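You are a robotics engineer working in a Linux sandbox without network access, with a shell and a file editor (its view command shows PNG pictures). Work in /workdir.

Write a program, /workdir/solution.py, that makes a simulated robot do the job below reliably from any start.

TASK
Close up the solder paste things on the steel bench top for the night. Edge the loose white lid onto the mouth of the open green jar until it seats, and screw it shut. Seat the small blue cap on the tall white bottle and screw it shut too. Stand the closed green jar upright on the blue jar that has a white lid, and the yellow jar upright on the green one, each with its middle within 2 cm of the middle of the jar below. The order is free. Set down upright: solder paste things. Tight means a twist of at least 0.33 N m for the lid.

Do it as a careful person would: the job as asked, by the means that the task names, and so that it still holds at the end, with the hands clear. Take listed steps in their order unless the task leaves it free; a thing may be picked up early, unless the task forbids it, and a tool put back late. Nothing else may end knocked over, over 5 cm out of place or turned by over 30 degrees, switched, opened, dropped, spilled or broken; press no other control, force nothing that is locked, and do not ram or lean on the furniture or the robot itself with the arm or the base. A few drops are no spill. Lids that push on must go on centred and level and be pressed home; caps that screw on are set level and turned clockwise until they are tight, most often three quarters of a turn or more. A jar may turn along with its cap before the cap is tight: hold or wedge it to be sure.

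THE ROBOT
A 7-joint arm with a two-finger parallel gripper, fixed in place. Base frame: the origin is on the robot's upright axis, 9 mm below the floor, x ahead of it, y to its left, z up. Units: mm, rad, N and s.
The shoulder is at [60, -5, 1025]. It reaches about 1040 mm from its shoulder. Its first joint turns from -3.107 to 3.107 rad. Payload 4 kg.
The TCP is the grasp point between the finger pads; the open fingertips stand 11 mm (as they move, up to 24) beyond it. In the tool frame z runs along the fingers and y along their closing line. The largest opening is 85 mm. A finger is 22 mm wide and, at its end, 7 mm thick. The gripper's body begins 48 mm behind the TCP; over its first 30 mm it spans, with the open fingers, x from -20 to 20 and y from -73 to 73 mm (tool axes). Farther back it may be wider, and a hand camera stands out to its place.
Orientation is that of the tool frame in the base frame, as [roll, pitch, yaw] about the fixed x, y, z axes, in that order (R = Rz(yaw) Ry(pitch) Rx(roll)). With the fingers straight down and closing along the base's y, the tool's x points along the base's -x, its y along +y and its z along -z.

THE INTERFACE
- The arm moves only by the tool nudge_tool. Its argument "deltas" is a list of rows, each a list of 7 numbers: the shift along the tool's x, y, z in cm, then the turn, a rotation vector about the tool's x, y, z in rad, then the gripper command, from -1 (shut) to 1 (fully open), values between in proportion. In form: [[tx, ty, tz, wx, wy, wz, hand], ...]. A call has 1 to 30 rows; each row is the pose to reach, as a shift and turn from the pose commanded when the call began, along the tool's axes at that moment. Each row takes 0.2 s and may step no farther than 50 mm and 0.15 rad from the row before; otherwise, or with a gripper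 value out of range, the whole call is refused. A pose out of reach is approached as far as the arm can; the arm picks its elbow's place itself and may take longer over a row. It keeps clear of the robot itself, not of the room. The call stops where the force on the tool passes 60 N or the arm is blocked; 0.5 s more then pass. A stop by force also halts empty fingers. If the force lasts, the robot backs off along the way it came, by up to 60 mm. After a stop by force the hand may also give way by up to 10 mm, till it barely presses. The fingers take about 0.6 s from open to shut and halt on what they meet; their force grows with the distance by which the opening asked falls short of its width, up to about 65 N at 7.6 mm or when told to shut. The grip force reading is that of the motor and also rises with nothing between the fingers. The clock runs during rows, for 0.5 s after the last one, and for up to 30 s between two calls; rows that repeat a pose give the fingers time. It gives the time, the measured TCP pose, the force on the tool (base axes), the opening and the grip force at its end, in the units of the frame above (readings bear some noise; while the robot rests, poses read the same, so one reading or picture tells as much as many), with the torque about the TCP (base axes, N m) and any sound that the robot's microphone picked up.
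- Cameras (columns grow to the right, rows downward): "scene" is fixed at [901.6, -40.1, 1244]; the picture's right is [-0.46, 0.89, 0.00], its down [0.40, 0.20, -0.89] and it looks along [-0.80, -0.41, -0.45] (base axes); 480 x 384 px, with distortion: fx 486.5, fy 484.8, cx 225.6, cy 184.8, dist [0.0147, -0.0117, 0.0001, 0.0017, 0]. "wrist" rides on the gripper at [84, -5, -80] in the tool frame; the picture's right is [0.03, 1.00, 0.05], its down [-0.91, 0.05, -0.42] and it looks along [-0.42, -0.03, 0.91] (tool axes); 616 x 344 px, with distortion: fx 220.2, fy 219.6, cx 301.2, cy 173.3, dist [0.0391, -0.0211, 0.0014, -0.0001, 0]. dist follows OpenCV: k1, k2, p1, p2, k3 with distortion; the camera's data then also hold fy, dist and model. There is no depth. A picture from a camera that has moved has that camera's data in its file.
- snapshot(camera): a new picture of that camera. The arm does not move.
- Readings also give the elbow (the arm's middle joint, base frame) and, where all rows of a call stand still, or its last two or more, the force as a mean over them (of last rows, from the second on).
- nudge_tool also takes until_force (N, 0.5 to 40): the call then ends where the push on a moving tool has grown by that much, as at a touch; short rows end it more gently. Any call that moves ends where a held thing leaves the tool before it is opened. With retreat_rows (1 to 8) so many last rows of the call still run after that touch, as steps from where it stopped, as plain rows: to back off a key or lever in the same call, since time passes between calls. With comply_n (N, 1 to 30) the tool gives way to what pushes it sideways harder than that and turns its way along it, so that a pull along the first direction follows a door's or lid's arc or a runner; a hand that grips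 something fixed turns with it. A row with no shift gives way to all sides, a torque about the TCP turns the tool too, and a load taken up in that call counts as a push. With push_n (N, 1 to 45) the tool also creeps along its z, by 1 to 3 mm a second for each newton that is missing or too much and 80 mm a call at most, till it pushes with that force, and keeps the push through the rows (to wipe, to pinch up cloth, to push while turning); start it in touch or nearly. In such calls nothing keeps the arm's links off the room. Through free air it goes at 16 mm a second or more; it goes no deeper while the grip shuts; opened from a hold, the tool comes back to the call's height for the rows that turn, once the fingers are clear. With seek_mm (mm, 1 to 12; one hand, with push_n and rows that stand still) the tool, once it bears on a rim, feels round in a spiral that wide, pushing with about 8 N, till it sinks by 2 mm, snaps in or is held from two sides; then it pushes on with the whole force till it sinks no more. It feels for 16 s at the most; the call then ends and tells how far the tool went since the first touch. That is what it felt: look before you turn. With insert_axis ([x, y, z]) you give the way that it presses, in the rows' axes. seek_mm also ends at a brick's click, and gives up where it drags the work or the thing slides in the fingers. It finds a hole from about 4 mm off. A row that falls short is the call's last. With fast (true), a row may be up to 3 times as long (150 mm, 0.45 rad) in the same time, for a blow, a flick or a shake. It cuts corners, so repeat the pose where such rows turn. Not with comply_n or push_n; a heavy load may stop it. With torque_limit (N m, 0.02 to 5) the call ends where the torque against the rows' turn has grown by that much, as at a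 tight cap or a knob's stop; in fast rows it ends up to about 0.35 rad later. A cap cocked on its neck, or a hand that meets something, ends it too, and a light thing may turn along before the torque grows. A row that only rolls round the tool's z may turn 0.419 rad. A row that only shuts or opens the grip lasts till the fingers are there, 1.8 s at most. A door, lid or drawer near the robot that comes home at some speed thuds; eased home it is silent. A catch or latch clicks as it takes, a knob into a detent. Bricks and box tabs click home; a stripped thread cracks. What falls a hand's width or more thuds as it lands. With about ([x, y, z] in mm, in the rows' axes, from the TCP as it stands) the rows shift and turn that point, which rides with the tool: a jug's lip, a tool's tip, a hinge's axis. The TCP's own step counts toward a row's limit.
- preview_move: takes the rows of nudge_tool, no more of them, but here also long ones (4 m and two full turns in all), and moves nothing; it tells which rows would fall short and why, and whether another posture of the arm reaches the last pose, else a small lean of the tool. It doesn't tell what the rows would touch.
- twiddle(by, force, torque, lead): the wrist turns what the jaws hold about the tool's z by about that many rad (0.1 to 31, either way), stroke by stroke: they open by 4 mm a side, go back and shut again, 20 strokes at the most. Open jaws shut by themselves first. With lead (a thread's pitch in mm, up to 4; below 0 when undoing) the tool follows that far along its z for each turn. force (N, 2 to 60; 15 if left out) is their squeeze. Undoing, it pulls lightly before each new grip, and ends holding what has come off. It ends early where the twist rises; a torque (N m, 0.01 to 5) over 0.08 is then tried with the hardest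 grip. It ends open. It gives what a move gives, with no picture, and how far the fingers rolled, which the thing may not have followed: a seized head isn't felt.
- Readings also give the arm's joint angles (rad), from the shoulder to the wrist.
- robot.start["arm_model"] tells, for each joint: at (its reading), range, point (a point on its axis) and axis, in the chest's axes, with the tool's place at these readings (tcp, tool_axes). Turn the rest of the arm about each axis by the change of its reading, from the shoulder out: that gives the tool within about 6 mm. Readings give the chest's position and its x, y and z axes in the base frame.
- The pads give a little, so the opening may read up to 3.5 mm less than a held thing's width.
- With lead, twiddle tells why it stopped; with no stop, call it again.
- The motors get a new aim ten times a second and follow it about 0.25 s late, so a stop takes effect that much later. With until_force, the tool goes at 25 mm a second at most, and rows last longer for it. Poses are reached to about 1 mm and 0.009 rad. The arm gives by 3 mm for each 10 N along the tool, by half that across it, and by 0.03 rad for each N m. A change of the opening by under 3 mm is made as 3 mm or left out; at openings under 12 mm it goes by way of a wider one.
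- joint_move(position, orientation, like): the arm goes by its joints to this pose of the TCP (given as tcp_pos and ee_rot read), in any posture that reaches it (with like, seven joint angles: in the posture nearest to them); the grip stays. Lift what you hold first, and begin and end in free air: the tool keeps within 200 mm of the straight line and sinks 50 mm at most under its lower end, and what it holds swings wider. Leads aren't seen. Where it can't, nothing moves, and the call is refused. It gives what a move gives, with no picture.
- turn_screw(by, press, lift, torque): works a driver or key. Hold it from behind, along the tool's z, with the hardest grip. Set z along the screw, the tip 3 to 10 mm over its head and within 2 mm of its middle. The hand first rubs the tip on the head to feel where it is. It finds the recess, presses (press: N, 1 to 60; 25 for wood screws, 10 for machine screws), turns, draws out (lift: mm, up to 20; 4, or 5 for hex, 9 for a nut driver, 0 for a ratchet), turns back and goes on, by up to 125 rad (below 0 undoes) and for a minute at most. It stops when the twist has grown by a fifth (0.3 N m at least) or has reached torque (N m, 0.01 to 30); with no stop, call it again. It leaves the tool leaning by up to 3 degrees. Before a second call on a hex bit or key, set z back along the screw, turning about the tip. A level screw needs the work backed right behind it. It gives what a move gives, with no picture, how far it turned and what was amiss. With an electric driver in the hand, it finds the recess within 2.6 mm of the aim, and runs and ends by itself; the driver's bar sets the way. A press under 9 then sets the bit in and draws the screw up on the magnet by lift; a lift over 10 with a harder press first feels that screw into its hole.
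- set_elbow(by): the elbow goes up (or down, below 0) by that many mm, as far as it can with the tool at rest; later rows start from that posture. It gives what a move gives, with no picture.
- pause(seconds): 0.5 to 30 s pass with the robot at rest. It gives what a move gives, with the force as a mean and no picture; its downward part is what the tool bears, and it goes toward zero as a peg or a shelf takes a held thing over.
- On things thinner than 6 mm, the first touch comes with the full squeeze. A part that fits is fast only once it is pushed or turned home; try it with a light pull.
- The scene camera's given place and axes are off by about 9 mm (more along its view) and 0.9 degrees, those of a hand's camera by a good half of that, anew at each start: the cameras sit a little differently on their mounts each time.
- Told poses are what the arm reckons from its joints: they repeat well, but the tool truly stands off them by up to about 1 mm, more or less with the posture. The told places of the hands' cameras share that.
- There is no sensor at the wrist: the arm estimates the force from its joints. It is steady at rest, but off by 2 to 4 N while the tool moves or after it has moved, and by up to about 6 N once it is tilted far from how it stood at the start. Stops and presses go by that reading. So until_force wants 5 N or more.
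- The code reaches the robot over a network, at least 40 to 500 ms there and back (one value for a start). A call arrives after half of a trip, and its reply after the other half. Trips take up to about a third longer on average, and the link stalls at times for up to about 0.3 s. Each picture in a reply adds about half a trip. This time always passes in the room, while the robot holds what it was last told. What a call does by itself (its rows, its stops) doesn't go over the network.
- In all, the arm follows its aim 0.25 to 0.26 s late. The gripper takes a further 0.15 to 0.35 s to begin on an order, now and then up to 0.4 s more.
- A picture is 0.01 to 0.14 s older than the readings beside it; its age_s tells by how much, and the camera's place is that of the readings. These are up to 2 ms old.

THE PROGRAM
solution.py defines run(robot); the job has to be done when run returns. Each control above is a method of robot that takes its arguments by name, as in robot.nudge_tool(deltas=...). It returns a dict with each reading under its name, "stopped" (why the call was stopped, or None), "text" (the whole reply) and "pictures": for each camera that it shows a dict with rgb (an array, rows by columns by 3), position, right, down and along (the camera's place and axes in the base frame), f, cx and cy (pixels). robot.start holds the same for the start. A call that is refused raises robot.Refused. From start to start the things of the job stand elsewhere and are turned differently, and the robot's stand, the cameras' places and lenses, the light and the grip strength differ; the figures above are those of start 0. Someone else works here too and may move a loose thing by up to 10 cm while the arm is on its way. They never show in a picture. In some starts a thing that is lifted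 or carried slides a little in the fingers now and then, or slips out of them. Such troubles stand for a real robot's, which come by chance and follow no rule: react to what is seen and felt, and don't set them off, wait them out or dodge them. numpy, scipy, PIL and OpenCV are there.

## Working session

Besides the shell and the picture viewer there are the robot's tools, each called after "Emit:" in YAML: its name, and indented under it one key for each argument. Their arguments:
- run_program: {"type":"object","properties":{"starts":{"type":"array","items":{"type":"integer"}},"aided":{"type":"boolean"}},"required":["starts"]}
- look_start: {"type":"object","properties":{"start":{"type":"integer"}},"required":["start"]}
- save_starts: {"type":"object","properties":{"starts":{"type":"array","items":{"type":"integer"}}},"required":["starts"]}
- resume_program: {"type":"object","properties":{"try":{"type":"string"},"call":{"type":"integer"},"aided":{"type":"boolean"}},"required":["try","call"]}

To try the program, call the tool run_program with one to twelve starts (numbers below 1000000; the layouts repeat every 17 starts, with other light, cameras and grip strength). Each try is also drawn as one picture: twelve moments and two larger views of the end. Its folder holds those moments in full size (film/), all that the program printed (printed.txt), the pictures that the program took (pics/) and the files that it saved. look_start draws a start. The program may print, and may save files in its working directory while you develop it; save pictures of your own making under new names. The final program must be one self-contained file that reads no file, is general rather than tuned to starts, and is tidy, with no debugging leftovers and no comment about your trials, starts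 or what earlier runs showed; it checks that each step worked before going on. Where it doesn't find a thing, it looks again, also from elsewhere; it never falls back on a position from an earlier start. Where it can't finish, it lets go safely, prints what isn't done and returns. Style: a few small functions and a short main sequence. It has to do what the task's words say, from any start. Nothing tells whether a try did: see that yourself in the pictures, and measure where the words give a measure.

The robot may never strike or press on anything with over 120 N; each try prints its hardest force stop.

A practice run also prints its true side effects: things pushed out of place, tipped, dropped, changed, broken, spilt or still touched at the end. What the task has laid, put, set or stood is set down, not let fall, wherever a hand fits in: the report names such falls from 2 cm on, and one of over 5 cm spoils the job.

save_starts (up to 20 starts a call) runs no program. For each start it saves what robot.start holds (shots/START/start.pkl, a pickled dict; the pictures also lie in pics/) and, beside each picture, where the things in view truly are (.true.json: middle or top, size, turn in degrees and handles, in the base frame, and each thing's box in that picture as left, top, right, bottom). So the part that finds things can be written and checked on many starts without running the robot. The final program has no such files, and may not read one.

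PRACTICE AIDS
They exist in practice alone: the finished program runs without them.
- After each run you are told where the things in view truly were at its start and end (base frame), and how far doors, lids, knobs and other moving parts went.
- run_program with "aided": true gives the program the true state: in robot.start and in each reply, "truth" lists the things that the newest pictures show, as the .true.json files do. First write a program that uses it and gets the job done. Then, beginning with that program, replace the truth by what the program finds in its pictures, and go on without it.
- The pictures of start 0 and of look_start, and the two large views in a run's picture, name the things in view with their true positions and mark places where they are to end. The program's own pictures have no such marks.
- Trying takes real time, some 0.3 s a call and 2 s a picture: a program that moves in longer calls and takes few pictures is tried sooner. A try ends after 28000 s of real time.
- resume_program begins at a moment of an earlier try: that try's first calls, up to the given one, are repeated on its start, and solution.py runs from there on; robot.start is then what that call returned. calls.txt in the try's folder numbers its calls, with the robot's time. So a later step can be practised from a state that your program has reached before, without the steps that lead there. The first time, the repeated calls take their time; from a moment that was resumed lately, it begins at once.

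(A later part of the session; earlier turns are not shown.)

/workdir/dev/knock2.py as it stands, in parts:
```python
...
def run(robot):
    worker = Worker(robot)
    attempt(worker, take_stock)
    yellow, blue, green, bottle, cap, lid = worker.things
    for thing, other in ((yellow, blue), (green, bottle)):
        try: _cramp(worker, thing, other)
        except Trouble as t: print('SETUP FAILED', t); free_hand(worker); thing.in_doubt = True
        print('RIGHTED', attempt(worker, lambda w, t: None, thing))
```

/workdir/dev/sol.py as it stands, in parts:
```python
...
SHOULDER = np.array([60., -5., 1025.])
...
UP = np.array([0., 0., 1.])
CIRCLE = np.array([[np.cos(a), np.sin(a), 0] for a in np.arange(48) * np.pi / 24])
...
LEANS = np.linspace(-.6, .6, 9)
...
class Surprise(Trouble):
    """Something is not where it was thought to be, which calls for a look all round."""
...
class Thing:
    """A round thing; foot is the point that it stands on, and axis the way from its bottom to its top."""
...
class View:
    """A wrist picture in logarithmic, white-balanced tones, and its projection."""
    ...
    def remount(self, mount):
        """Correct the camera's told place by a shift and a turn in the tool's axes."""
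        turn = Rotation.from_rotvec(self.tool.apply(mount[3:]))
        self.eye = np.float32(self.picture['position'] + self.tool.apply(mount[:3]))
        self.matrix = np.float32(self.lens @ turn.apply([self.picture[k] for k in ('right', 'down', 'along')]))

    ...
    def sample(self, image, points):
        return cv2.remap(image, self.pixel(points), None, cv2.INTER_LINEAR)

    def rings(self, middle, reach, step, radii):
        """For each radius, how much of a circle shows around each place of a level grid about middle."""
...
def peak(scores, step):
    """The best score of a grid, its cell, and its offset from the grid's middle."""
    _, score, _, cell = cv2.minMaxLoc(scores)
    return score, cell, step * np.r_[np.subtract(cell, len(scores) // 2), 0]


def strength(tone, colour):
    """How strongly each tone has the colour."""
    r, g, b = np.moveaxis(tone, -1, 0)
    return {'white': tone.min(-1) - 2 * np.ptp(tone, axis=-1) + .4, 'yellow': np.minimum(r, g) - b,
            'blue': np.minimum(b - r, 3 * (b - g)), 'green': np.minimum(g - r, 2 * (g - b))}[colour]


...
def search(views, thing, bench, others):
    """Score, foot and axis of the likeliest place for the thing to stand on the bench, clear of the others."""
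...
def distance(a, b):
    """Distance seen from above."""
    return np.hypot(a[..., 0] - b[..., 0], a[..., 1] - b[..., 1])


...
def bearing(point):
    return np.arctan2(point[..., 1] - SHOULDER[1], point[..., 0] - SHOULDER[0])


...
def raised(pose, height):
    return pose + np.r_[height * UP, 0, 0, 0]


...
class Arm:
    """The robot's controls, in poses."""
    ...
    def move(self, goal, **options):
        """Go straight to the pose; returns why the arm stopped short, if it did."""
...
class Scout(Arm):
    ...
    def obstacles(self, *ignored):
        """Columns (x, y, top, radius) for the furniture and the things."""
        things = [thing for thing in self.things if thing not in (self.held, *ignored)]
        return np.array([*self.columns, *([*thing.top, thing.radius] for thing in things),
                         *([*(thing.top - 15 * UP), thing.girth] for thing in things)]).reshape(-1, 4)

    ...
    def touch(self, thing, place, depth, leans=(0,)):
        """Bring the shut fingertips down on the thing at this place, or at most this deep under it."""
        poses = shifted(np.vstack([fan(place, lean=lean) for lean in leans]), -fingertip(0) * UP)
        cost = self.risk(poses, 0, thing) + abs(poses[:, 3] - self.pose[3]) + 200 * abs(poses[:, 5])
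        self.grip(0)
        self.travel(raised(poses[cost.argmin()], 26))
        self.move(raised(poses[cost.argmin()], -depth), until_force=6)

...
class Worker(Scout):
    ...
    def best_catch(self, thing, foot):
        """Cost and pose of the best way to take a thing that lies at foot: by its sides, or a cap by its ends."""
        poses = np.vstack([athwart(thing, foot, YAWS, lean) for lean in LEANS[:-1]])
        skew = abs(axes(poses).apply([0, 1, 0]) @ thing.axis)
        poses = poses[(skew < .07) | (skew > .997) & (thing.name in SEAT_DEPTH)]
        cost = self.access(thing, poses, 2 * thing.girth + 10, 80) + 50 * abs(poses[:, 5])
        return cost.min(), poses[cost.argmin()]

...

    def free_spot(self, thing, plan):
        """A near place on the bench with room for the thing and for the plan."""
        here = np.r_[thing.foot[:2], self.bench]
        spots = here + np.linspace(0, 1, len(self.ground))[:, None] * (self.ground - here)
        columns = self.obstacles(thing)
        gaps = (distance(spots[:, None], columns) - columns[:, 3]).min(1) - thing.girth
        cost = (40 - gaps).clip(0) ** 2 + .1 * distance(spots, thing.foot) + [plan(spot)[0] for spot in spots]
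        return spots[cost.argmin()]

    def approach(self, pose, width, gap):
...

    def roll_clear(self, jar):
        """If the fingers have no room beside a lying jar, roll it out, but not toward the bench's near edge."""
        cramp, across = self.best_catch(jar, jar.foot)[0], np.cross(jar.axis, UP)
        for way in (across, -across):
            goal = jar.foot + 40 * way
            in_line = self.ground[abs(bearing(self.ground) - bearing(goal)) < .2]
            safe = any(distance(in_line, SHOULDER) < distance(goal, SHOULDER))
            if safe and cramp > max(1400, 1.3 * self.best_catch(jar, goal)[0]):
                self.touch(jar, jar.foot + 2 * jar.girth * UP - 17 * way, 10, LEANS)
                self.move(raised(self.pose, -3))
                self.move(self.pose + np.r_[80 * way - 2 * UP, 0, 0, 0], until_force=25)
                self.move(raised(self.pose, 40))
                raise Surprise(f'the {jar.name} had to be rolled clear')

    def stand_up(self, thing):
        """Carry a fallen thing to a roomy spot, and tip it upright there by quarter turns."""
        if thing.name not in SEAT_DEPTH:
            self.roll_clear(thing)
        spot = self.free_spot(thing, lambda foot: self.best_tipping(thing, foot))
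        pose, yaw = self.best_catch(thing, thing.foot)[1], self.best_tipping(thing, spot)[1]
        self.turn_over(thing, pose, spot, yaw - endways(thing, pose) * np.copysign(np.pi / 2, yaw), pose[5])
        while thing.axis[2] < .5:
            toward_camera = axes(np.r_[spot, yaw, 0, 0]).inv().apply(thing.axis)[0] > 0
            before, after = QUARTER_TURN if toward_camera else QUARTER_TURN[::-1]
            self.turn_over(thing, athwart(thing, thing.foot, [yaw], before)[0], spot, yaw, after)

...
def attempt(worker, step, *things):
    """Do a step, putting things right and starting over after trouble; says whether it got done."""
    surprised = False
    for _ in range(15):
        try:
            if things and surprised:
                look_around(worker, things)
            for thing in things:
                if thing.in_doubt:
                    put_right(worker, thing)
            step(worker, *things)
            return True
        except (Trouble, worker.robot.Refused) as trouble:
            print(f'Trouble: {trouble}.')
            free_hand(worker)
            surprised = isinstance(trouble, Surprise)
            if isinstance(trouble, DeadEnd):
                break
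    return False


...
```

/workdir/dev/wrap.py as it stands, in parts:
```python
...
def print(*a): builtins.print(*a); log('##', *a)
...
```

View /workdir/runs/030_start1/film.png

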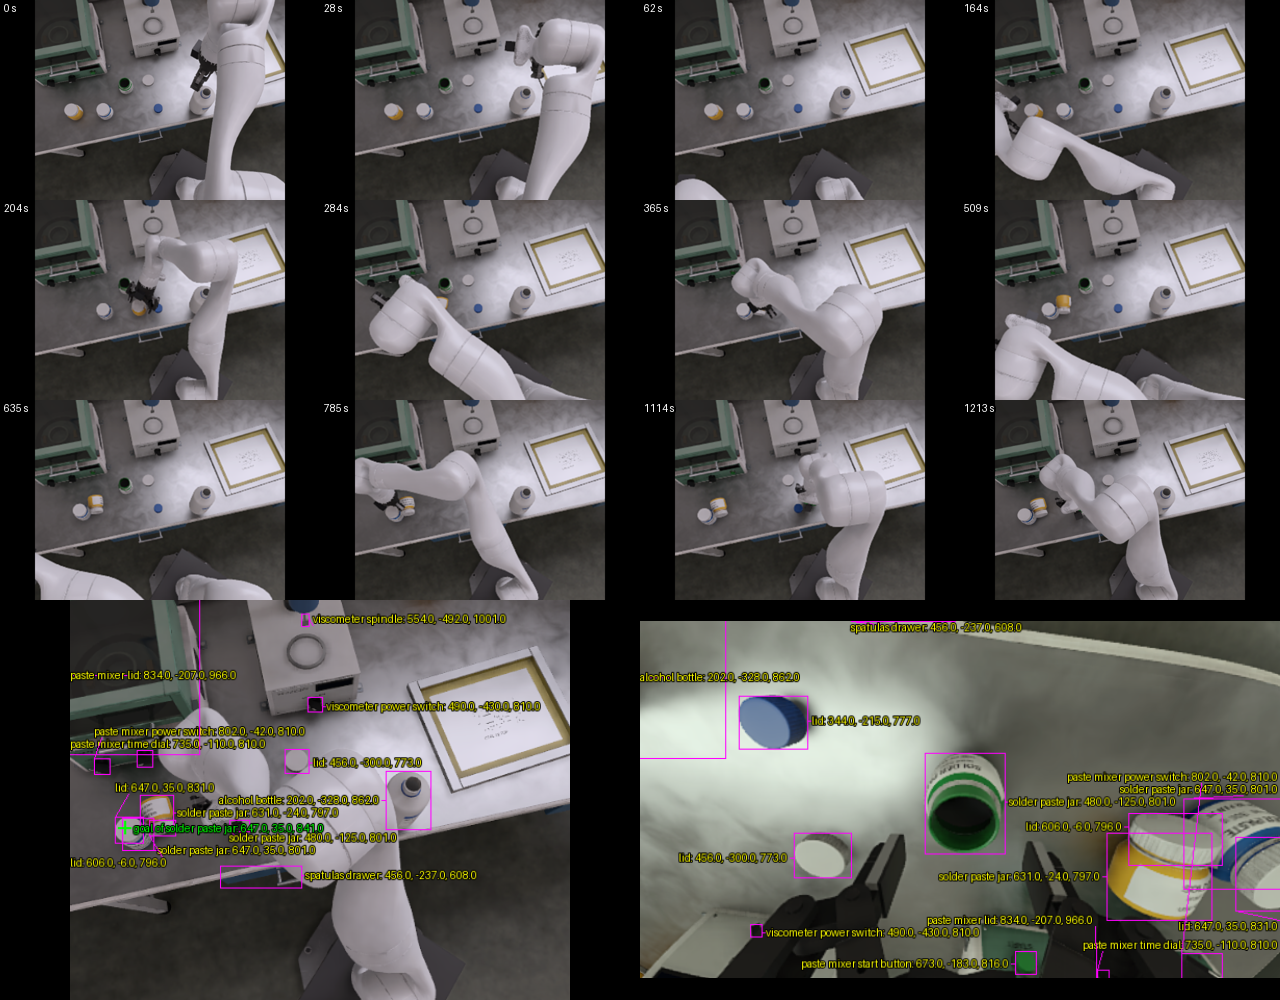

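```bash
cd /workdir && python - <<'E'
s=open('dev/sol.py').read()
def rep(a,b):
    global s
    assert s.count(a)==1,(s.count(a),a)
    s=s.replace(a,b)
a=s.index("    def roll_clear(self, jar):"); b=s.index("    def stand_up(self, thing):")
s=s[:a]+'''    def roll_clear(self, jar):
        """If the fingers have no room beside a lying jar, roll it out, but not toward the bench's near edge."""
        across = np.cross(jar.axis, UP)
        way = max((across, -across), key=lambda way: self.room(jar, jar.foot + 40 * way))
        goal = jar.foot + 40 * way
        in_line = self.ground[abs(bearing(self.ground) - bearing(goal)) < .2]
        safe = self.room(jar, goal) > 0 and any(distance(in_line, SHOULDER) < distance(goal, SHOULDER))
        if safe and self.best_catch(jar, jar.foot)[0] > max(1400, 1.3 * self.best_catch(jar, goal)[0]):
            self.touch(jar, jar.foot + 2 * jar.girth * UP - 17 * way, 10, LEANS)
            self.move(raised(self.pose, -3))
            self.move(self.pose + np.r_[80 * way - 2 * UP, 0, 0, 0], until_force=25)
            self.move(raised(self.pose, 40))
            raise Surprise(f'the {jar.name} had to be rolled clear')

'''+s[b:]
rep('''        columns = self.obstacles(thing)
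        gaps = (distance(spots[:, None], columns) - columns[:, 3]).min(1) - thing.girth
        cost = (40 - gaps).clip(0) ** 2 + .1 * distance(spots, thing.foot) + [plan(spot)[0] for spot in spots]
        return spots[cost.argmin()]
''','''        cost = (40 - self.room(thing, spots)).clip(0) ** 2 + .1 * distance(spots, thing.foot)
        return spots[np.argmin(cost + [plan(spot)[0] for spot in spots])]
''')
rep('''    def free_spot(self, thing, plan):''','''    def room(self, thing, feet):
        """The gap between the thing and its nearest neighbour, were it at each of these places."""
        columns = self.obstacles(thing)
        return (distance(feet[..., None, :], columns) - columns[:, 3]).min(-1) - thing.girth

    def free_spot(self, thing, plan):''')
open('dev/sol.py','w').write(s)
k=open('dev/knock2.py').read()
k=k.replace("((yellow, blue), (green, bottle))","((yellow, blue),)")
open('dev/knock2.py','w').write(k)
E
sed 's/for _ in range(15):/for _ in range(7):/' dev/sol.py | cat - dev/knock2.py dev/wrap.py > solution.py; python -c "import ast;ast.parse(open('solution.py').read())"
```

```text
(no output)
```

Emit:
run_program:
  starts: [1,18,16]
  aided: true

```text
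start 1: the program ran to its end; ended at 550 s after 305 calls; force stops 0; side effects: none; picture: runs/031_start1/film.png
truly, at the start (base frame, mm): solder paste jar middle [520.0, -217.0, 801.0], turned -92.0 degrees; alcohol bottle middle [202.0, -328.0, 862.0], turned -114.0 degrees; solder paste jar middle [526.0, -72.0, 801.0], turned -138.0 degrees; solder paste jar middle [637.0, 4.0, 801.0], turned 63.0 degrees; lid middle [344.0, -215.0, 777.0], turned 93.0 degrees; viscometer spindle middle [554.0, -492.0, 1001.0], turned to 0.0 degrees (shut 0.0, open 360.0); viscometer head middle [586.0, -526.0, 1092.0], slid to 0.0 (shut 0.0, open 53.0); lid middle [456.0, -300.0, 773.0], turned 95.0 degrees
truly, at the end (base frame, mm): solder paste jar middle [520.0, -217.0, 801.0], turned -92.0 degrees; alcohol bottle middle [202.0, -328.0, 862.0], turned -114.0 degrees; solder paste jar middle [526.0, -71.0, 801.0], turned -138.0 degrees; solder paste jar middle [355.0, -293.0, 801.0], turned -27.0 degrees; lid middle [355.0, -293.0, 831.0], turned -27.0 degrees; lid middle [344.0, -215.0, 777.0], turned 93.0 degrees; lid middle [456.0, -300.0, 773.0], turned 95.0 degrees; viscometer power switch middle [490.0, -430.0, 810.0], turned to 0.0 degrees (shut 0.0, open 90.0); lid middle [526.0, -71.0, 831.0], turned -138.0 degrees; spatulas drawer middle [456.0, -237.0, 608.0], slid to 0.0 (shut 0.0, open 346.0); viscometer spindle middle [554.0, -492.0, 1001.0], turned to 0.0 degrees (shut 0.0, open 360.0); paste mixer start button middle [673.0, -183.0, 816.0], slid to -0.0 (shut 0.0, open 4.0); viscometer head middle [586.0, -526.0, 1092.0], slid to 0.0 (shut 0.0, open 53.0); paste mixer time dial middle [735.0, -110.0, 810.0], turned to 0.0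 degrees (shut 0.0, open 180.0); paste stencil middle [126.0, -653.0, 776.0], turned -128.0 degrees
truly, parts that move: viscometer spindle turns from 0 (shut) to 360 (open) degrees: 0 at the start, 0 to 0 on the way, 0 at the end; viscometer head slides from 0 (shut) to 53 (open) mm: 0 at the start, 0 to 0 on the way, 0 at the end; viscometer power switch turns from 0 (shut) to 90 (open) degrees: 0 at the start, 0 to 0 on the way, 0 at the end; paste mixer start button slides from 0 (shut) to 4 (open) mm: -0 at the start, -0 to -0 on the way, -0 at the end; paste mixer lid turns from 0 (shut) to 85 (open) degrees: -0 at the start, -0 to -0 on the way, -0 at the end; paste mixer time dial turns from 0 (shut) to 180 (open) degrees: 0 at the start, 0 to 0 on the way, 0 at the end; spatulas drawer slides from 0 (shut) to 346 (open) mm: 0 at the start, 0 to 0 on the way, 0 at the end; paste mixer power switch turns from 0 (shut) to 90 (open) degrees: 0 at the start, 0 to 0 on the way, 0 at the end
CRAMP yellow jar blue jar 405 [ 447. -153.  766.]
Trouble: the yellow jar is not standing where it was.
Trouble: the yellow jar had to be rolled clear.
RIGHTED True

start 18: the program ran to its end; ended at 656 s after 376 calls; force stops 0; side effects: none; picture: runs/031_start18/film.png
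truly, at the start (base frame, mm): solder paste jar middle [520.0, -217.0, 801.0], turned -92.0 degrees; alcohol bottle middle [202.0, -328.0, 862.0], turned -114.0 degrees; solder paste jar middle [526.0, -72.0, 801.0], turned -138.0 degrees; solder paste jar middle [637.0, 4.0, 801.0], turned 63.0 degrees; lid middle [526.0, -72.0, 831.0], turned -138.0 degrees; lid middle [637.0, 4.0, 831.0], turned 63.0 degrees
truly, at the end (base frame, mm): solder paste jar middle [567.0, -144.0, 801.0], turned -104.0 degrees; alcohol bottle middle [202.0, -328.0, 862.0], turned -114.0 degrees; solder paste jar middle [526.0, -71.0, 801.0], turned -138.0 degrees; solder paste jar middle [423.0, -161.0, 801.0], turned 81.0 degrees; lid middle [423.0, -161.0, 831.0], turned 81.0 degrees; lid middle [344.0, -215.0, 777.0], turned 93.0 degrees; lid middle [526.0, -71.0, 831.0], turned -138.0 degrees; lid middle [456.0, -300.0, 773.0], turned 95.0 degrees; paste mixer start button middle [673.0, -183.0, 816.0], slid to -0.0 (shut 0.0, open 4.0); spatulas drawer middle [456.0, -237.0, 608.0], slid to 0.0 (shut 0.0, open 346.0); viscometer power switch middle [490.0, -430.0, 810.0], turned to 0.0 degrees (shut 0.0, open 90.0); paste mixer time dial middle [735.0, -110.0, 810.0], turned to 0.0 degrees (shut 0.0, open 180.0); viscometer spindle middle [554.0, -492.0, 1001.0], turned to 0.0 degrees (shut 0.0, open 360.0); paste mixer lid middle [834.0, -207.0, 966.0], turned to -0.0 degrees (shut 0.0, open 85.0)
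truly, parts that move: paste mixer lid turns from 0 (shut) to 85 (open) degrees: -0 at the start, -0 to -0 on the way, -0 at the end; paste mixer start button slides from 0 (shut) to 4 (open) mm: -0 at the start, -0 to -0 on the way, -0 at the end; paste mixer time dial turns from 0 (shut) to 180 (open) degrees: 0 at the start, 0 to 0 on the way, 0 at the end; viscometer spindle turns from 0 (shut) to 360 (open) degrees: 0 at the start, 0 to 0 on the way, 0 at the end; viscometer head slides from 0 (shut) to 53 (open) mm: 0 at the start, 0 to 0 on the way, 0 at the end; viscometer power switch turns from 0 (shut) to 90 (open) degrees: 0 at the start, 0 to 0 on the way, 0 at the end; paste mixer power switch turns from 0 (shut) to 90 (open) degrees: 0 at the start, 0 to 0 on the way, 0 at the end; spatulas drawer slides from 0 (shut) to 346 (open) mm: 0 at the start, 0 to 0 on the way, 0 at the end
Trouble: only these were found: ['yellow jar', 'open jar', 'bottle', 'cap', 'lid'].
CRAMP yellow jar blue jar 411 [ 444. -153.  765.]
Trouble: the yellow jar is not standing where it was.
Trouble: the yellow jar had to be rolled clear.
RIGHTED True

start 16: the program ran to its end; ended at 673 s after 399 calls; force stops 0; side effects: none; picture: runs/031_start16/film.png
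truly, at the start (base frame, mm): solder paste jar middle [558.0, -327.0, 801.0], turned 7.0 degrees; alcohol bottle middle [287.0, -500.0, 863.0], turned 14.0 degrees; solder paste jar middle [533.0, -173.0, 801.0], turned -139.0 degrees; solder paste jar middle [632.0, -118.0, 801.0], turned 47.0 degrees; lid middle [533.0, -173.0, 831.0], turned -139.0 degrees; lid middle [632.0, -118.0, 831.0], turned 47.0 degrees
truly, at the end (base frame, mm): solder paste jar middle [558.0, -327.0, 801.0], turned 7.0 degrees; alcohol bottle middle [287.0, -500.0, 863.0], turned 14.0 degrees; solder paste jar middle [533.0, -173.0, 801.0], turned -139.0 degrees; solder paste jar middle [411.0, -279.0, 801.0], turned -21.0 degrees; lid middle [411.0, -279.0, 831.0], turned -21.0 degrees; lid middle [421.0, -377.0, 774.0], turned 64.0 degrees; lid middle [316.0, -318.0, 777.0], turned 68.0 degrees; lid middle [533.0, -173.0, 831.0], turned -139.0 degrees; paste mixer start button middle [645.0, -307.0, 816.0], slid to -0.0 (shut 0.0, open 4.0); viscometer power switch middle [440.0, -533.0, 810.0], turned to 0.0 degrees (shut 0.0, open 90.0); spatulas drawer middle [424.0, -339.0, 609.0], slid to 0.0 (shut 0.0, open 344.0); paste mixer time dial middle [714.0, -241.0, 810.0], turned to -0.0 degrees (shut 0.0, open 180.0); viscometer spindle middle [497.0, -601.0, 1001.0], turned to 0.0 degrees (shut 0.0, open 360.0); paste mixer lid middle [802.0, -346.0, 965.0], turned to -0.0 degrees (shut 0.0, open 85.0); viscometer head middle [525.0, -638.0, 1091.0], slid to 0.0 (shut 0.0, open 53.0)
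truly, parts that move: paste mixer start button slides from 0 (shut) to 4 (open) mm: -0 at the start, -0 to -0 on the way, -0 at the end; paste mixer lid turns from 0 (shut) to 85 (open) degrees: -0 at the start, -0 to -0 on the way, -0 at the end; paste mixer time dial turns from 0 (shut) to 180 (open) degrees: -0 at the start, -0 to -0 on the way, -0 at the end; viscometer spindle turns from 0 (shut) to 360 (open) degrees: 0 at the start, 0 to 0 on the way, 0 at the end; viscometer head slides from 0 (shut) to 53 (open) mm: 0 at the start, 0 to 0 on the way, 0 at the end; viscometer power switch turns from 0 (shut) to 90 (open) degrees: 0 at the start, 0 to 0 on the way, 0 at the end; paste mixer power switch turns from 0 (shut) to 90 (open) degrees: 0 at the start, 0 to 0 on the way, 0 at the end; spatulas drawer slides from 0 (shut) to 344 (open) mm: 0 at the start, 0 to 0 on the way, 0 at the end
CRAMP yellow jar blue jar 363 [ 463. -263.  766.]
Trouble: the yellow jar is not standing where it was.
Trouble: the yellow jar had to be rolled clear.
Trouble: the yellow jar is not in the fingers.
Trouble: the yellow jar is not standing under the hand.
RIGHTED True
```

```bash
cd /workdir && cp dev/sol.py solution.py && grep -n "search\|##\|mount" runs/031_start18/log.txt | cut -c1-110 | head -42
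```

```text
2:   search yellow jar 0.72 [652.5  -20.   736.56] 
3:   search yellow jar 0.82 [645.   -15.   746.46] err [  8.   -19.   -17.85]
4:   search yellow jar 0.91 [640.   -10.   756.36] err [  3.   -14.    -7.02]
5:   search yellow jar 0.94 [635.    -5.   766.26] err [-2.   -9.    3.82]
6:   search yellow jar 0.93 [630.     0.   776.16] err [-7.   -4.   14.66]
7:   search yellow jar 0.89 [622.5    5.   786.06] 
8:   search yellow jar 0.82 [615.    10.   795.96] 
9:   search yellow jar 0.74 [607.5   17.5  805.86] 
10:   search yellow jar 0.66 [600.    25.   815.76] 
11:   search yellow jar 0.57 [592.5   30.   825.66] 
12:   search yellow jar 0.94 [635.    -5.   766.26] err [-2.   -9.    3.82]
13:   search open jar 0.94 [ 512.5  -222.5   766.26] err [-7.5  -5.5   0.44]
14:   search bottle 0.82 [ 192.5  -325.    766.26] err [-9.5   3.    0.76]
15:   search cap 0.94 [ 332.5  -212.5   766.26] 
16:   search lid 0.87 [ 445.   -300.    766.26] 
17:## Trouble: only these were found: ['yellow jar', 'open jar', 'bottle', 'cap', 'lid'].
23:   search yellow jar 0.60 [665.    32.5  726.66] 
24:   search yellow jar 0.70 [657.5   27.5  736.56] 
25:   search yellow jar 0.82 [650.    20.   746.46] err [ 13.    16.   -17.85]
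26:   search yellow jar 0.92 [645.    17.5  756.36] err [ 8.   13.5  -7.02]
27:   search yellow jar 0.94 [640.    12.5  766.26] err [3.   8.5  3.82]
28:   search yellow jar 0.94 [635.    10.   776.16] err [-2.    6.   14.66]
29:   search yellow jar 0.91 [627.5    5.   786.06] err [-9.5  1.  22.5]
30:   search yellow jar 0.83 [622.5   -2.5  795.96] 
31:   search yellow jar 0.74 [615.   -10.   805.86] 
32:   search yellow jar 0.64 [605.   -17.5  815.76] 
33:   search yellow jar 0.58 [600.   -22.5  825.66] 
34:   search yellow jar 0.94 [640.    12.5  766.26] err [3.   8.5  3.82]
35:   search blue jar 0.93 [527.5  -65.   766.26] err [1.5  7.   3.82]
36:   search open jar 0.92 [ 525.   -210.    766.26] err [5.   7.   0.44]
37:   search bottle 0.84 [ 207.5  -325.    766.26] err [5.5  3.   0.76]
38:   search cap 0.95 [ 350.   -210.    766.26] 
39:   search lid 0.97 [ 462.5  -295.    766.26] 
55:   mount [5.34 1.94 3.12] [-5.52  8.12  7.85] [0.15 0.35 0.42 0.26 0.33 0.25 0.28 0.4  0.18 0.38 0.29]
56:   mount [5.52 2.09 2.77] [-4.77  7.91  8.89] [0.16 0.15 0.16 0.12 0.35 0.34 0.24 0.44 0.28 0.33 0.26]
57:   mount [5.18 1.89 3.33] [-5.66  8.54  8.67] [0.12 0.13 0.15 0.08 0.33 0.32 0.25 0.52 0.3  0.31 0.25]
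58:   search yellow jar 0.95 [635.     2.5  765.14] err [-2.  -1.5  2.6]
59:   search blue jar 0.94 [525.   -72.5  765.14] err [-1.  -0.5  2.6]
60:   search open jar 0.91 [ 517.5  -217.5   765.14] err [-2.5  -0.5  -0.78]
61:   search bottle 0.82 [ 202.5  -327.5   765.14] err [ 0.5   0.5  -0.64]
62:   search cap 0.94 [ 342.5  -215.    765.14] err [-1.5  0.  -0.8]
63:   search lid 0.98 [ 455.   -300.    765.14] err [-1.    0.   -1.56]
```

```bash
cd /workdir && cat > dev/t_col.py <<'E'
import pickle,sys,glob,re,numpy as np
sys.path.insert(0,'/workdir/dev')
from sol import *
class R: start=None
def vals(views, top, scale, radius, depth, colour, share):
    depths = depth + np.arange(-6, 7, 2) * (depth > 0)
    points = top + scale * (radius * CIRCLE - depths[:, None, None] * UP)
    out=[]
    for view in views:
        in_view = view.sample(view.clear, points).all(0)
        if in_view.mean() > .6:
            out.append(np.percentile(strength(view.sample(view.tone, points[:, in_view]), colour).max(0), 100 - share))
    return np.array(out)
seen=set(); res={}
for f in sorted(glob.glob('/workdir/runs/*/pics.pkl'))[::-1]:
    run=f.split('/')[-2]; st=run.split('start')[1]
    if st in seen or int(run[:3])<16: continue
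    D=pickle.load(open(f,'rb'))
    if not isinstance(D,dict) or D.get('bench') is None: continue
    seen.add(st)
    sw=[p for p in D['pics'] if 'sweep' in p['tag']][:19]
    def mk(m):
        V=[]
        for p in sw:
            a=Arm(R);a.reading=p['reading'];V.append(View(p,a.pose,m))
        return V
    V=mk(D['mount']); found=[]
    for name in ('yellow jar','blue jar','open jar','bottle','cap','lid'):
        th=Thing(name,D['bench'])
        m=re.findall(r'search %s \S+ \[\s*(\S+)\s+(\S+)\s+(\S+?)\s*\]'%name,open(f[:-8]+'log.txt').read().split('pinpoint '+'bottle')[0])
        if not m: continue
        th.foot=np.r_[float(m[-1][0]),float(m[-1][1]),D['bench']]; found.append(th)
    if int(run[:3])>=27 or run[:3]=='023':
        found=[]
        for name in ('yellow jar','blue jar','open jar','bottle','cap','lid'):
            th=Thing(name,D['bench']); s,ft,_=search(V,th,D['bench'],found)
            if s: th.foot=ft; found.append(th)
            elif name=='blue jar' and st=='18': th.foot[:2]=526,-72; found.append(th)
    for v in V: v.remount(np.zeros(6))
    for th in found:
        sc=[cv2.dilate(v.rings(th.top,25,2.5,[th.radius])[0],None) for v in V]
        s,_,off=peak(cv2.blur(np.sort(sc,axis=0)[-4:].mean(0),(3,3)),2.5)
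        for c in th.colours:
            x=vals(V,th.top+off,th.scale,*c)
            res.setdefault((th.name,c[2]),[]).append((round(float(np.median(x)),2),round(float(np.percentile(x,70)),2),st))
        if th.name!='blue jar':
            b=Thing('blue jar',D['bench']); b.foot=th.foot
            x=vals(V,b.top+off,b.scale,*b.colours[1]); res.setdefault((th.name,'as blue jar'),[]).append((-round(float(np.median(x)),2),round(float(np.percentile(x,70)),2),st))
for k,v in res.items(): print(k,len(v),sorted(v)[:5])
E
timeout 570 python dev/t_col.py
```

```text
('yellow jar', 'white') 34 [(0.87, 0.9, '104'), (0.91, 0.96, '18'), (0.92, 0.95, '17'), (0.95, 1.04, '107'), (0.96, 1.01, '124')]
('yellow jar', 'yellow') 34 [(0.53, 0.55, '115'), (0.65, 0.66, '42'), (0.65, 0.69, '102'), (0.66, 0.66, '5'), (0.66, 0.67, '108')]
('yellow jar', 'as blue jar') 34 [(-0.03, 0.03, '1'), (-0.03, 0.03, '102'), (-0.03, 0.03, '22'), (-0.03, 0.03, '30'), (-0.03, 0.03, '37')]
('blue jar', 'white') 34 [(0.81, 0.86, '104'), (0.84, 0.9, '18'), (0.85, 0.9, '17'), (0.87, 0.98, '108'), (0.9, 0.94, '37')]
('blue jar', 'blue') 34 [(0.06, 0.08, '18'), (0.09, 0.19, '16'), (0.11, 0.23, '107'), (0.14, 0.18, '102'), (0.14, 0.26, '50')]
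('open jar', 'green') 34 [(0.14, 0.17, '104'), (0.24, 0.27, '102'), (0.26, 0.27, '18'), (0.27, 0.28, '109'), (0.28, 0.34, '103')]
('open jar', 'as blue jar') 34 [(-0.06, 0.06, '1'), (-0.04, 0.04, '18'), (-0.03, 0.03, '12'), (-0.03, 0.03, '22'), (-0.03, 0.03, '48')]
('bottle', 'white') 34 [(0.66, 0.67, '48'), (0.66, 0.68, '103'), (0.72, 0.73, '104'), (0.73, 0.74, '17'), (0.73, 0.74, '23')]
('bottle', 'blue') 34 [(0.08, 0.09, '109'), (0.09, 0.1, '102'), (0.1, 0.12, '110'), (0.11, 0.15, '107'), (0.12, 0.13, '16')]
('bottle', 'as blue jar') 34 [(-0.11, 0.18, '23'), (-0.1, 0.14, '12'), (-0.08, 0.1, '102'), (-0.07, 0.15, '108'), (-0.05, 0.07, '17')]
('cap', 'blue') 34 [(0.38, 0.5, '5'), (0.38, 0.53, '107'), (0.38, 0.59, '106'), (0.43, 0.57, '102'), (0.46, 0.56, '22')]
('cap', 'as blue jar') 34 [(-0.38, 0.41, '108'), (-0.31, 0.38, '102'), (-0.24, 0.43, '28'), (-0.22, 0.53, '23'), (-0.16, 0.39, '38')]
('lid', 'white') 34 [(0.78, 0.78, '104'), (0.78, 0.8, '18'), (0.79, 0.79, '17'), (0.79, 0.82, '103'), (0.79, 0.82, '42')]
('lid', 'as blue jar') 34 [(-0.07, 0.07, '1'), (-0.06, 0.06, '107'), (-0.06, 0.07, '108'), (-0.06, 0.07, '37'), (-0.05, 0.05, '105')]
```

```bash
cd /workdir && ls && ls dev | head -80 && cmp dev/sol.py solution.py; wc -l solution.py && sed -n 1,330p solution.py
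```

```text
dev
lay.py
lay2.py
layouts.pkl
log.txt
ov.py
pics
runs
shots
solution.py
start0
base.py
close_12.pkl
close_17.pkl
close_19.pkl
close_20.pkl
close_21.pkl
close_22.pkl
close_23.pkl
close_25.pkl
close_27.pkl
close_28.pkl
close_30.pkl
close_32.pkl
e1.py
e10.py
e11.py
e12.py
e2.py
e3.py
e4.py
e5.py
e6.py
e7.py
e8.py
e9.py
fr.py
held.pkl
held17.pkl
knock.py
knock2.py
lying.pkl
mk_lying.py
mont.py
p1.py
p2.py
sol.py
sol_v1.py
sol_v2.py
sol_v3.py
sol_v4.py
sol_v5.py
t_cloud.py
t_col.py
t_det.py
t_held.py
t_held0.py
t_lying.py
t_lying2.py
t_mount.py
t_nadir.py
t_off.py
t_pin.py
t_pin2.py
t_rise.py
t_rise2.py
t_rise3.py
t_seat.py
t_seat2.py
t_up.py
t_v3.py
t_wig.py
tstat.py
v1.py
v2.py
v3.py
v4.py
wrap.py
968 solution.py
"""Cap the bottle, close the green jar, and stack the green and yellow jars on the blue one.

A pose is (x, y, z, yaw, tilt, lean). At zero angles the fingers point down and the camera is on
the side away from the robot; tilt tips the hand sideways, lean tips it about the closing line.
"""
import itertools

import cv2
import numpy as np
from scipy.optimize import least_squares
from scipy.spatial import cKDTree
from scipy.spatial.transform import Rotation

SHOULDER = np.array([60., -5., 1025.])
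UPPER_ARM, FOREARM, HAND_LENGTH, PALM = 421, 314, 310, 48
FOLDED, STRETCHED = 275, 720   # how near to the shoulder the wrist may come, and how far from it
FINGERS_DOWN = Rotation.from_euler('x', np.pi)
FINGER = np.array([[13, 38, 14], [13, 53, 14], [-13, 38, 14], [22, 78, -40], [22, 35, -48], [-22, 10, -48]])
UP = np.array([0., 0., 1.])
CIRCLE = np.array([[np.cos(a), np.sin(a), 0] for a in np.arange(48) * np.pi / 24])
YAWS = np.linspace(-2.75, 2.75, 45)
LEANS = np.linspace(-.6, .6, 9)
QUARTER_TURN = (.56, -1.01)   # leans that keep the hand and its camera off the bench
NOMINAL_BENCH = 792           # all sizes scale with the bench's height
MARGIN = 25                   # room wanted around the hand
STROKE = 1.5                  # turn between two grips on a lid or cap
TIGHT = .33                   # the twist asked for
SURELY_TIGHT, AMPLE = .42, .55

# Height, radius of the top, radius of the body, radius and depth of the grip, and the colours of
# some circles on the thing, as (radius, depth under the top, colour, percentage that shows it).
SHAPES = {
    'yellow jar': (75, 27.6, 33, 32, 40, [(18, 0, 'white', 75), (33, 22, 'yellow', 12)]),
    'blue jar': (75, 27.6, 33, 32, 40, [(18, 0, 'white', 75), (33, 22, 'blue', 12)]),
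    'green jar': (75, 27.6, 33, 32, 40, [(18, 0, 'white', 75), (33, 22, 'green', 12)]),
    'open jar': (71.5, 23.5, 33, 24.6, 12, [(22, 6, 'green', 75)]),
    'bottle': (200, 15.5, 46, 16.7, 18, [(36, 45, 'white', 75), (18, 24, 'blue', 12)]),
    'capped bottle': (204, 19.8, 46, 19.8, 18, [(12, 0, 'blue', 75), (36, 49, 'white', 75)]),
    'cap': (21.8, 19.8, 20, 19.8, 18, [(12, 0, 'blue', 75)]),
    'lid': (14.8, 27.6, 28, 27.6, 11.5, [(18, 0, 'white', 75)]),
}
SEAT_DEPTH = {'lid': 8, 'cap': 15}
FIRM_REACH = {'lid': 560, 'cap': 700}   # farther out, the arm yields too much for the push that is needed
CLOSED = {'open jar': 'green jar', 'bottle': 'capped bottle'}


class Trouble(Exception):
    """A step did not work out, and may be tried again."""


class Surprise(Trouble):
    """Something is not where it was thought to be, which calls for a look all round."""


class DeadEnd(Trouble):
    """Trying again will not help."""


class Thing:
    """A round thing; foot is the point that it stands on, and axis the way from its bottom to its top."""

    def __init__(self, name, bench):
        self.scale, self.foot, self.axis = bench / NOMINAL_BENCH, bench * UP, UP
        self.in_doubt, self.twist = False, 0
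        self.become(name)

    def become(self, name):
        self.name, (*sizes, self.colours) = name, SHAPES[name]
        self.height, self.radius, self.girth, self.waist, self.grip_depth = self.scale * np.array(sizes)
        self.grip_height = self.height - self.grip_depth + fingertip(2 * self.waist)

    @property
    def top(self):
        return self.foot + self.height * UP

    @property
    def middle_height(self):
        return self.height / 2 if abs(self.axis[2]) > .5 else self.girth


# ---------------------------------------------------------------- seeing

class View:
    """A wrist picture in logarithmic, white-balanced tones, and its projection."""

    def __init__(self, picture, pose, mount):
        self.picture, self.tool = picture, axes(pose)
        self.lens = np.array([[picture['f'], 0, picture['cx']], [0, picture['fy'], picture['cy']], [0, 0, 1]])
        rgb = np.float32(picture['rgb'])
        maps = cv2.initUndistortRectifyMap(self.lens, np.array(picture['dist']), None, self.lens,
                                           rgb.shape[1::-1], cv2.CV_32F)
        tone = np.log(cv2.remap(rgb, *maps, cv2.INTER_CUBIC, borderMode=cv2.BORDER_REPLICATE).clip(0) + 25)
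        self.tone = tone - np.median(tone - tone.mean(2, keepdims=True), (0, 1)) - np.median(tone)
        self.edges = edge_field(self.tone, 2.5)
        self.remount(mount)
        self.clear = np.ones(rgb.shape[:2], np.uint8)
        for side in (-1, 1):
            outline = self.pixel(pose[:3] + self.tool.apply(FINGER * [1, side, 1]))
            cv2.fillConvexPoly(self.clear, cv2.convexHull(np.int32(outline)), 0)

    def remount(self, mount):
        """Correct the camera's told place by a shift and a turn in the tool's axes."""
        turn = Rotation.from_rotvec(self.tool.apply(mount[3:]))
        self.eye = np.float32(self.picture['position'] + self.tool.apply(mount[:3]))
        self.matrix = np.float32(self.lens @ turn.apply([self.picture[k] for k in ('right', 'down', 'along')]))

    def pixel(self, points):
        ray = (points - self.eye) @ self.matrix.T
        return np.float32(ray[..., :2] / np.maximum(ray[..., 2:], .01))

    def sample(self, image, points):
        return cv2.remap(image, self.pixel(points), None, cv2.INTER_LINEAR)

    def rings(self, middle, reach, step, radii):
        """For each radius, how much of a circle shows around each place of a level grid about middle."""
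        border = int(max(radii) / step) + 3
        cells = round(reach / step) + border
        plane = self.matrix @ np.c_[[step, 0, 0], [0, step, 0], middle - self.eye - cells * step * (1 - UP)]
        warp = dict(M=plane, dsize=(2 * cells + 1,) * 2, flags=cv2.WARP_INVERSE_MAP | cv2.INTER_CUBIC)
        tone = cv2.warpPerspective(self.tone, borderMode=cv2.BORDER_REPLICATE, **warp)
        cos, sin = cv2.split(edge_field(tone, step)) * cv2.warpPerspective(self.clear, **warp)
        y, x = step * (np.indices((2 * border + 1,) * 2) - border)
        kernels = [np.exp(2j * np.arctan2(y, x) - ((np.hypot(x, y) - r) / step) ** 2) for r in radii]
        scores = [(cv2.filter2D(cos, -1, k.real) + cv2.filter2D(sin, -1, k.imag)) / abs(k).sum() for k in kernels]
        return np.float32(scores)[:, border:-border, border:-border]


def edge_field(tone, step):
    """Cosine and sine of twice the edge's angle at each pixel, fading where it is faint or beside a stronger one."""
    gx, gy = (cv2.Sobel(tone, -1, *order, scale=1 / 8) for order in ((1, 0), (0, 1)))
    xx, yy, xy = (cv2.transform(a, np.ones((1, 3))) for a in (gx * gx, gy * gy, gx * gy))
    contrast = cv2.dilate(xx + yy, None, iterations=int(1.7 / step)) + 4e-5 * step
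    return np.dstack([xx - yy, 2 * xy]) / contrast[..., None]


def peak(scores, step):
    """The best score of a grid, its cell, and its offset from the grid's middle."""
    _, score, _, cell = cv2.minMaxLoc(scores)
    return score, cell, step * np.r_[np.subtract(cell, len(scores) // 2), 0]


def strength(tone, colour):
    """How strongly each tone has the colour."""
    r, g, b = np.moveaxis(tone, -1, 0)
    return {'white': tone.min(-1) - 2 * np.ptp(tone, axis=-1) + .4, 'yellow': np.minimum(r, g) - b,
            'blue': np.minimum(b - r, 3 * (b - g)), 'green': np.minimum(g - r, 2 * (g - b))}[colour]


def shows_colour(views, top, scale, radius, depth, colour, share):
    """Whether a circle on a thing with this top has the colour in most views."""
    depths = depth + np.arange(-6, 7, 2) * (depth > 0)
    points = top + scale * (radius * CIRCLE - depths[:, None, None] * UP)
    strengths = []
    for view in views:
        in_view = view.sample(view.clear, points).all(0)
        if in_view.mean() > .6:
            around = strength(view.sample(view.tone, points[:, in_view]), colour).max(0)
            strengths.append(np.percentile(around, 100 - share))
    return bool(strengths) and np.median(strengths) > .07


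def search(views, thing, bench, others):
    """Score, foot and axis of the likeliest place for the thing to stand on the bench, clear of the others."""
    middle, step = np.r_[SHOULDER[:2], bench + thing.height], 2.5
    scores = [cv2.dilate(view.rings(middle, 850, step, [thing.radius])[0], None) for view in views]
    scores = cv2.blur(np.sort(scores, axis=0)[-4:].mean(0), (3, 3))
    while scores.max() > .55:
        score, cell, offset = peak(scores, step)
        cv2.circle(scores, cell, 14, 0, -1)
        top = middle + offset
        if (all(distance(top, other.top) > other.girth + 10 for other in others)
                and all(shows_colour(views, top, thing.scale, *circle) for circle in thing.colours)):
            return score, top - thing.height * UP, UP
    return 0, None, None


def outline_fit(view, thing, middles, axis):
    """How well the picture's edges follow the thing's outline, with its middle at each of these places."""
    side = [(along * thing.height, thing.radius if along > .2 else thing.girth, 0) for along in np.linspace(-.5, .5, 7)]
    arc, end = CIRCLE[4:24:4, [2, 0, 1]], [thing.height / 2, 0, 0]
    corners = [*side, *(end + thing.radius * arc), *np.multiply(side, [1, -1, 1])[::-1], *-(end + thing.girth * arc)]
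    rays = middles - view.eye
    across = np.cross(axis, rays) / np.linalg.norm(np.cross(axis, rays), axis=1, keepdims=True)
    frames = np.stack([axis + 0 * rays, across, np.sign(rays @ axis)[:, None] * np.cross(axis, across)], 1)
    points = np.float32([*corners, side[0]] @ frames + middles[:, None])
    pieces = np.diff(view.pixel(points) @ [1, 1j])
    edges = view.sample(view.edges, (points[:, 1:] + points[:, :-1]) / 2) @ [1, -1j]
    return -(edges * pieces ** 2 / (abs(pieces) + .01)).real.sum(1) / abs(pieces).sum(1)


def search_fallen(views, thing, bench, columns):
    """Score, foot and axis of the likeliest place for the thing to lie on its side, or a jar upside down."""
    feet = np.r_[thing.foot[:2], bench] + 4 * np.dstack(np.meshgrid(*[range(-90, 91)] * 2, 0))
    tints = [strength(view.sample(view.tone, feet + thing.girth * UP), thing.colours[-1][2]) for view in views]
    feet = feet[cv2.dilate(np.sort(tints, axis=0)[-4], None, iterations=int(thing.girth / 4)) > .15]
    for column in columns:
        feet = feet[distance(feet, column) > column[3] + 10]
    best, ways = (0, None, None), CIRCLE if thing.name in SEAT_DEPTH else (*CIRCLE, -UP)
    for axis in ways if len(feet) else ():
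        middles = feet + (thing.height / 2 if axis[2] else thing.girth) * UP
        scores = np.sort([outline_fit(view, thing, middles, axis) for view in views], axis=0)[-4:].mean(0)
        if scores.max() > max(best[0], .6):
            best = scores.max(), feet[scores.argmax()], axis
    return best


def pinpoint(view, thing, reach=18):
    """The middle of the thing's top rim, or None if that isn't within reach of where it is expected."""
    step = .4
    scores = view.rings(thing.top, reach, step, thing.radius + np.arange(-2.8, 3.3, step))
    _, (column, row), offset = peak((scores.clip(0) ** 4).sum(0), step)
    return thing.top + offset if scores[:, row, column].max() > .28 else None


def rim_rise(view, top, radius):
    """How far above top the rim of a held thing is; in doubt, the lesser distance."""
    view.clear[:] = 1   # the fingers don't hide what is between them
    rises = np.arange(-24, 25)
    scores = [view.rings(top + rise * UP, 1, 1, [radius - 1, radius, radius + 1]).max() for rise in rises]
    return rises[np.argmax(scores - .002 * abs(rises))]


def edge_points(views):
    """Points in space on the edges that each view shares with the views before and after it."""
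    features, found = [], []
    for view in views:
        soft = cv2.GaussianBlur(view.tone, (0, 0), 1.2)
        grey = soft.mean(2) + 5
        layers = [grey, 2 * (soft[..., 0] - soft[..., 1]), *np.gradient(4 * grey)]
        features.append(np.dstack(layers) * view.clear[..., None])
    depths = 1 / np.linspace(1 / 140, 1 / 900, 200, dtype=np.float32)
    for i in range(1, len(views) - 1):
        edges = cv2.Canny(*(np.int16(100 * features[i][..., k]) for k in (3, 2)), 6, 10, L2gradient=True)
        pixels = np.argwhere(edges * cv2.erode(views[i].clear, None, iterations=2))
        rows, columns = pixels[::1 + len(pixels) // 30000].T
        wanted = features[i][rows, columns, None]
        rays = np.float32(np.c_[columns, rows, np.ones(len(rows))]) @ np.linalg.inv(views[i].matrix).T
        points = views[i].eye + rays[:, None] * depths[:, None]
        misfit = sum(np.linalg.norm(views[j].sample(features[j], points) - wanted, axis=2) for j in (i - 1, i + 1))
        misfit /= .1 + np.linalg.norm(wanted[..., 2:], axis=2)
        best = misfit.argmin(1)
        rival = np.where(abs(np.arange(len(depths)) - best[:, None]) > 4, misfit, np.inf).min(1)
        sure = misfit.min(1) < np.minimum(1, rival / 1.5)
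        found.append(points[sure, best[sure]])
    return np.vstack(found)


def furniture(views, things, bench):
    """What stands on the bench besides the things, as columns (x, y, top, radius)."""
    points = edge_points(views)
    points = points[(points[:, 2] > bench + 15) & (distance(points, SHOULDER) < 900)]
    for thing in things:
        points = points[(distance(points, thing.top) > thing.girth + 18) | (points[:, 2] > thing.top[2] + 30)]
    points = points[cKDTree(points).query(points, 7)[0][:, -1] < 10]
    cells = np.unique(np.round(points[:, :2] / 8), axis=0) * 8
    around = cKDTree(points[:, :2]).query_ball_point(cells, 40)
    columns = [[*cell, points[near, 2].max(), 0] for cell, near in zip(cells, around) if len(near) > 25]
    return np.reshape(columns, (-1, 4))


def fit_mount(views, thing):
    """Fit the camera's error on its mount to views of a thing of known height; returns it and the misfits."""
    marks = [(view, pinpoint(view, thing)) for view in views]
    marks = [(view, view.pixel(top)) for view, top in marks if top is not None]
    usual = np.array([4, 4, 6, .008, .008, .008])

    def misfit(guess):
        for view, _ in marks:
            view.remount(usual * guess[:6])
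        top = thing.top + [*guess[6:], 0]
        return np.r_[np.ravel([view.pixel(top) - pixel for view, pixel in marks]), .2 * guess[:6]]

    def slope(guess):
        return np.array([misfit(guess + .1 * e) - misfit(guess - .1 * e) for e in np.eye(8)]).T / .2

    fit = least_squares(misfit, np.zeros(8), slope, loss='soft_l1', f_scale=.5)
    for view in views:
        view.remount(usual * fit.x[:6])
    return usual * fit.x[:6], np.abs(fit.fun[:-6]).reshape(-1, 2).max(1)


# ---------------------------------------------------------------- moving

def distance(a, b):
    """Distance seen from above."""
    return np.hypot(a[..., 0] - b[..., 0], a[..., 1] - b[..., 1])


def length(route):
    """Length of a way through poses, with turns counted at the camera's radius."""
    return np.linalg.norm(np.diff(route, axis=0) * [1, 1, 1, 100, 100, 100], axis=1).sum()


def bearing(point):
    return np.arctan2(point[..., 1] - SHOULDER[1], point[..., 0] - SHOULDER[0])


def axes(pose):
    angles = np.stack([bearing(pose) + pose[..., 3], pose[..., 4], pose[..., 5]], -1)
    return Rotation.from_euler('ZXY', angles) * FINGERS_DOWN


def shifted(pose, shift):
    """The pose moved along the tool's own axes, without turning."""
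    moved = np.array(pose, float)
    moved[..., :3] += axes(pose).apply(shift)
    moved[..., 3] -= bearing(moved) - bearing(pose)
    return moved


def raised(pose, height):
    return pose + np.r_[height * UP, 0, 0, 0]


def fan(place, yaws=YAWS, lean=0):
    """Poses at one place, turned all ways."""
    return np.array([[*place, yaw, 0, lean] for yaw in yaws])


def athwart(thing, foot, yaws, lean):
    """Poses that hold a fallen thing with its middle between the fingertips."""
    poses = fan(foot + max(thing.middle_height, 16) * UP, yaws, lean)
    return shifted(poses, (8 - fingertip(2 * thing.girth)) * UP)


def endways(thing, pose):
    """Whether the fingers in this pose close on the thing's ends."""
    return abs(axes(pose).apply([0, 1, 0]) @ thing.axis) > .7
```

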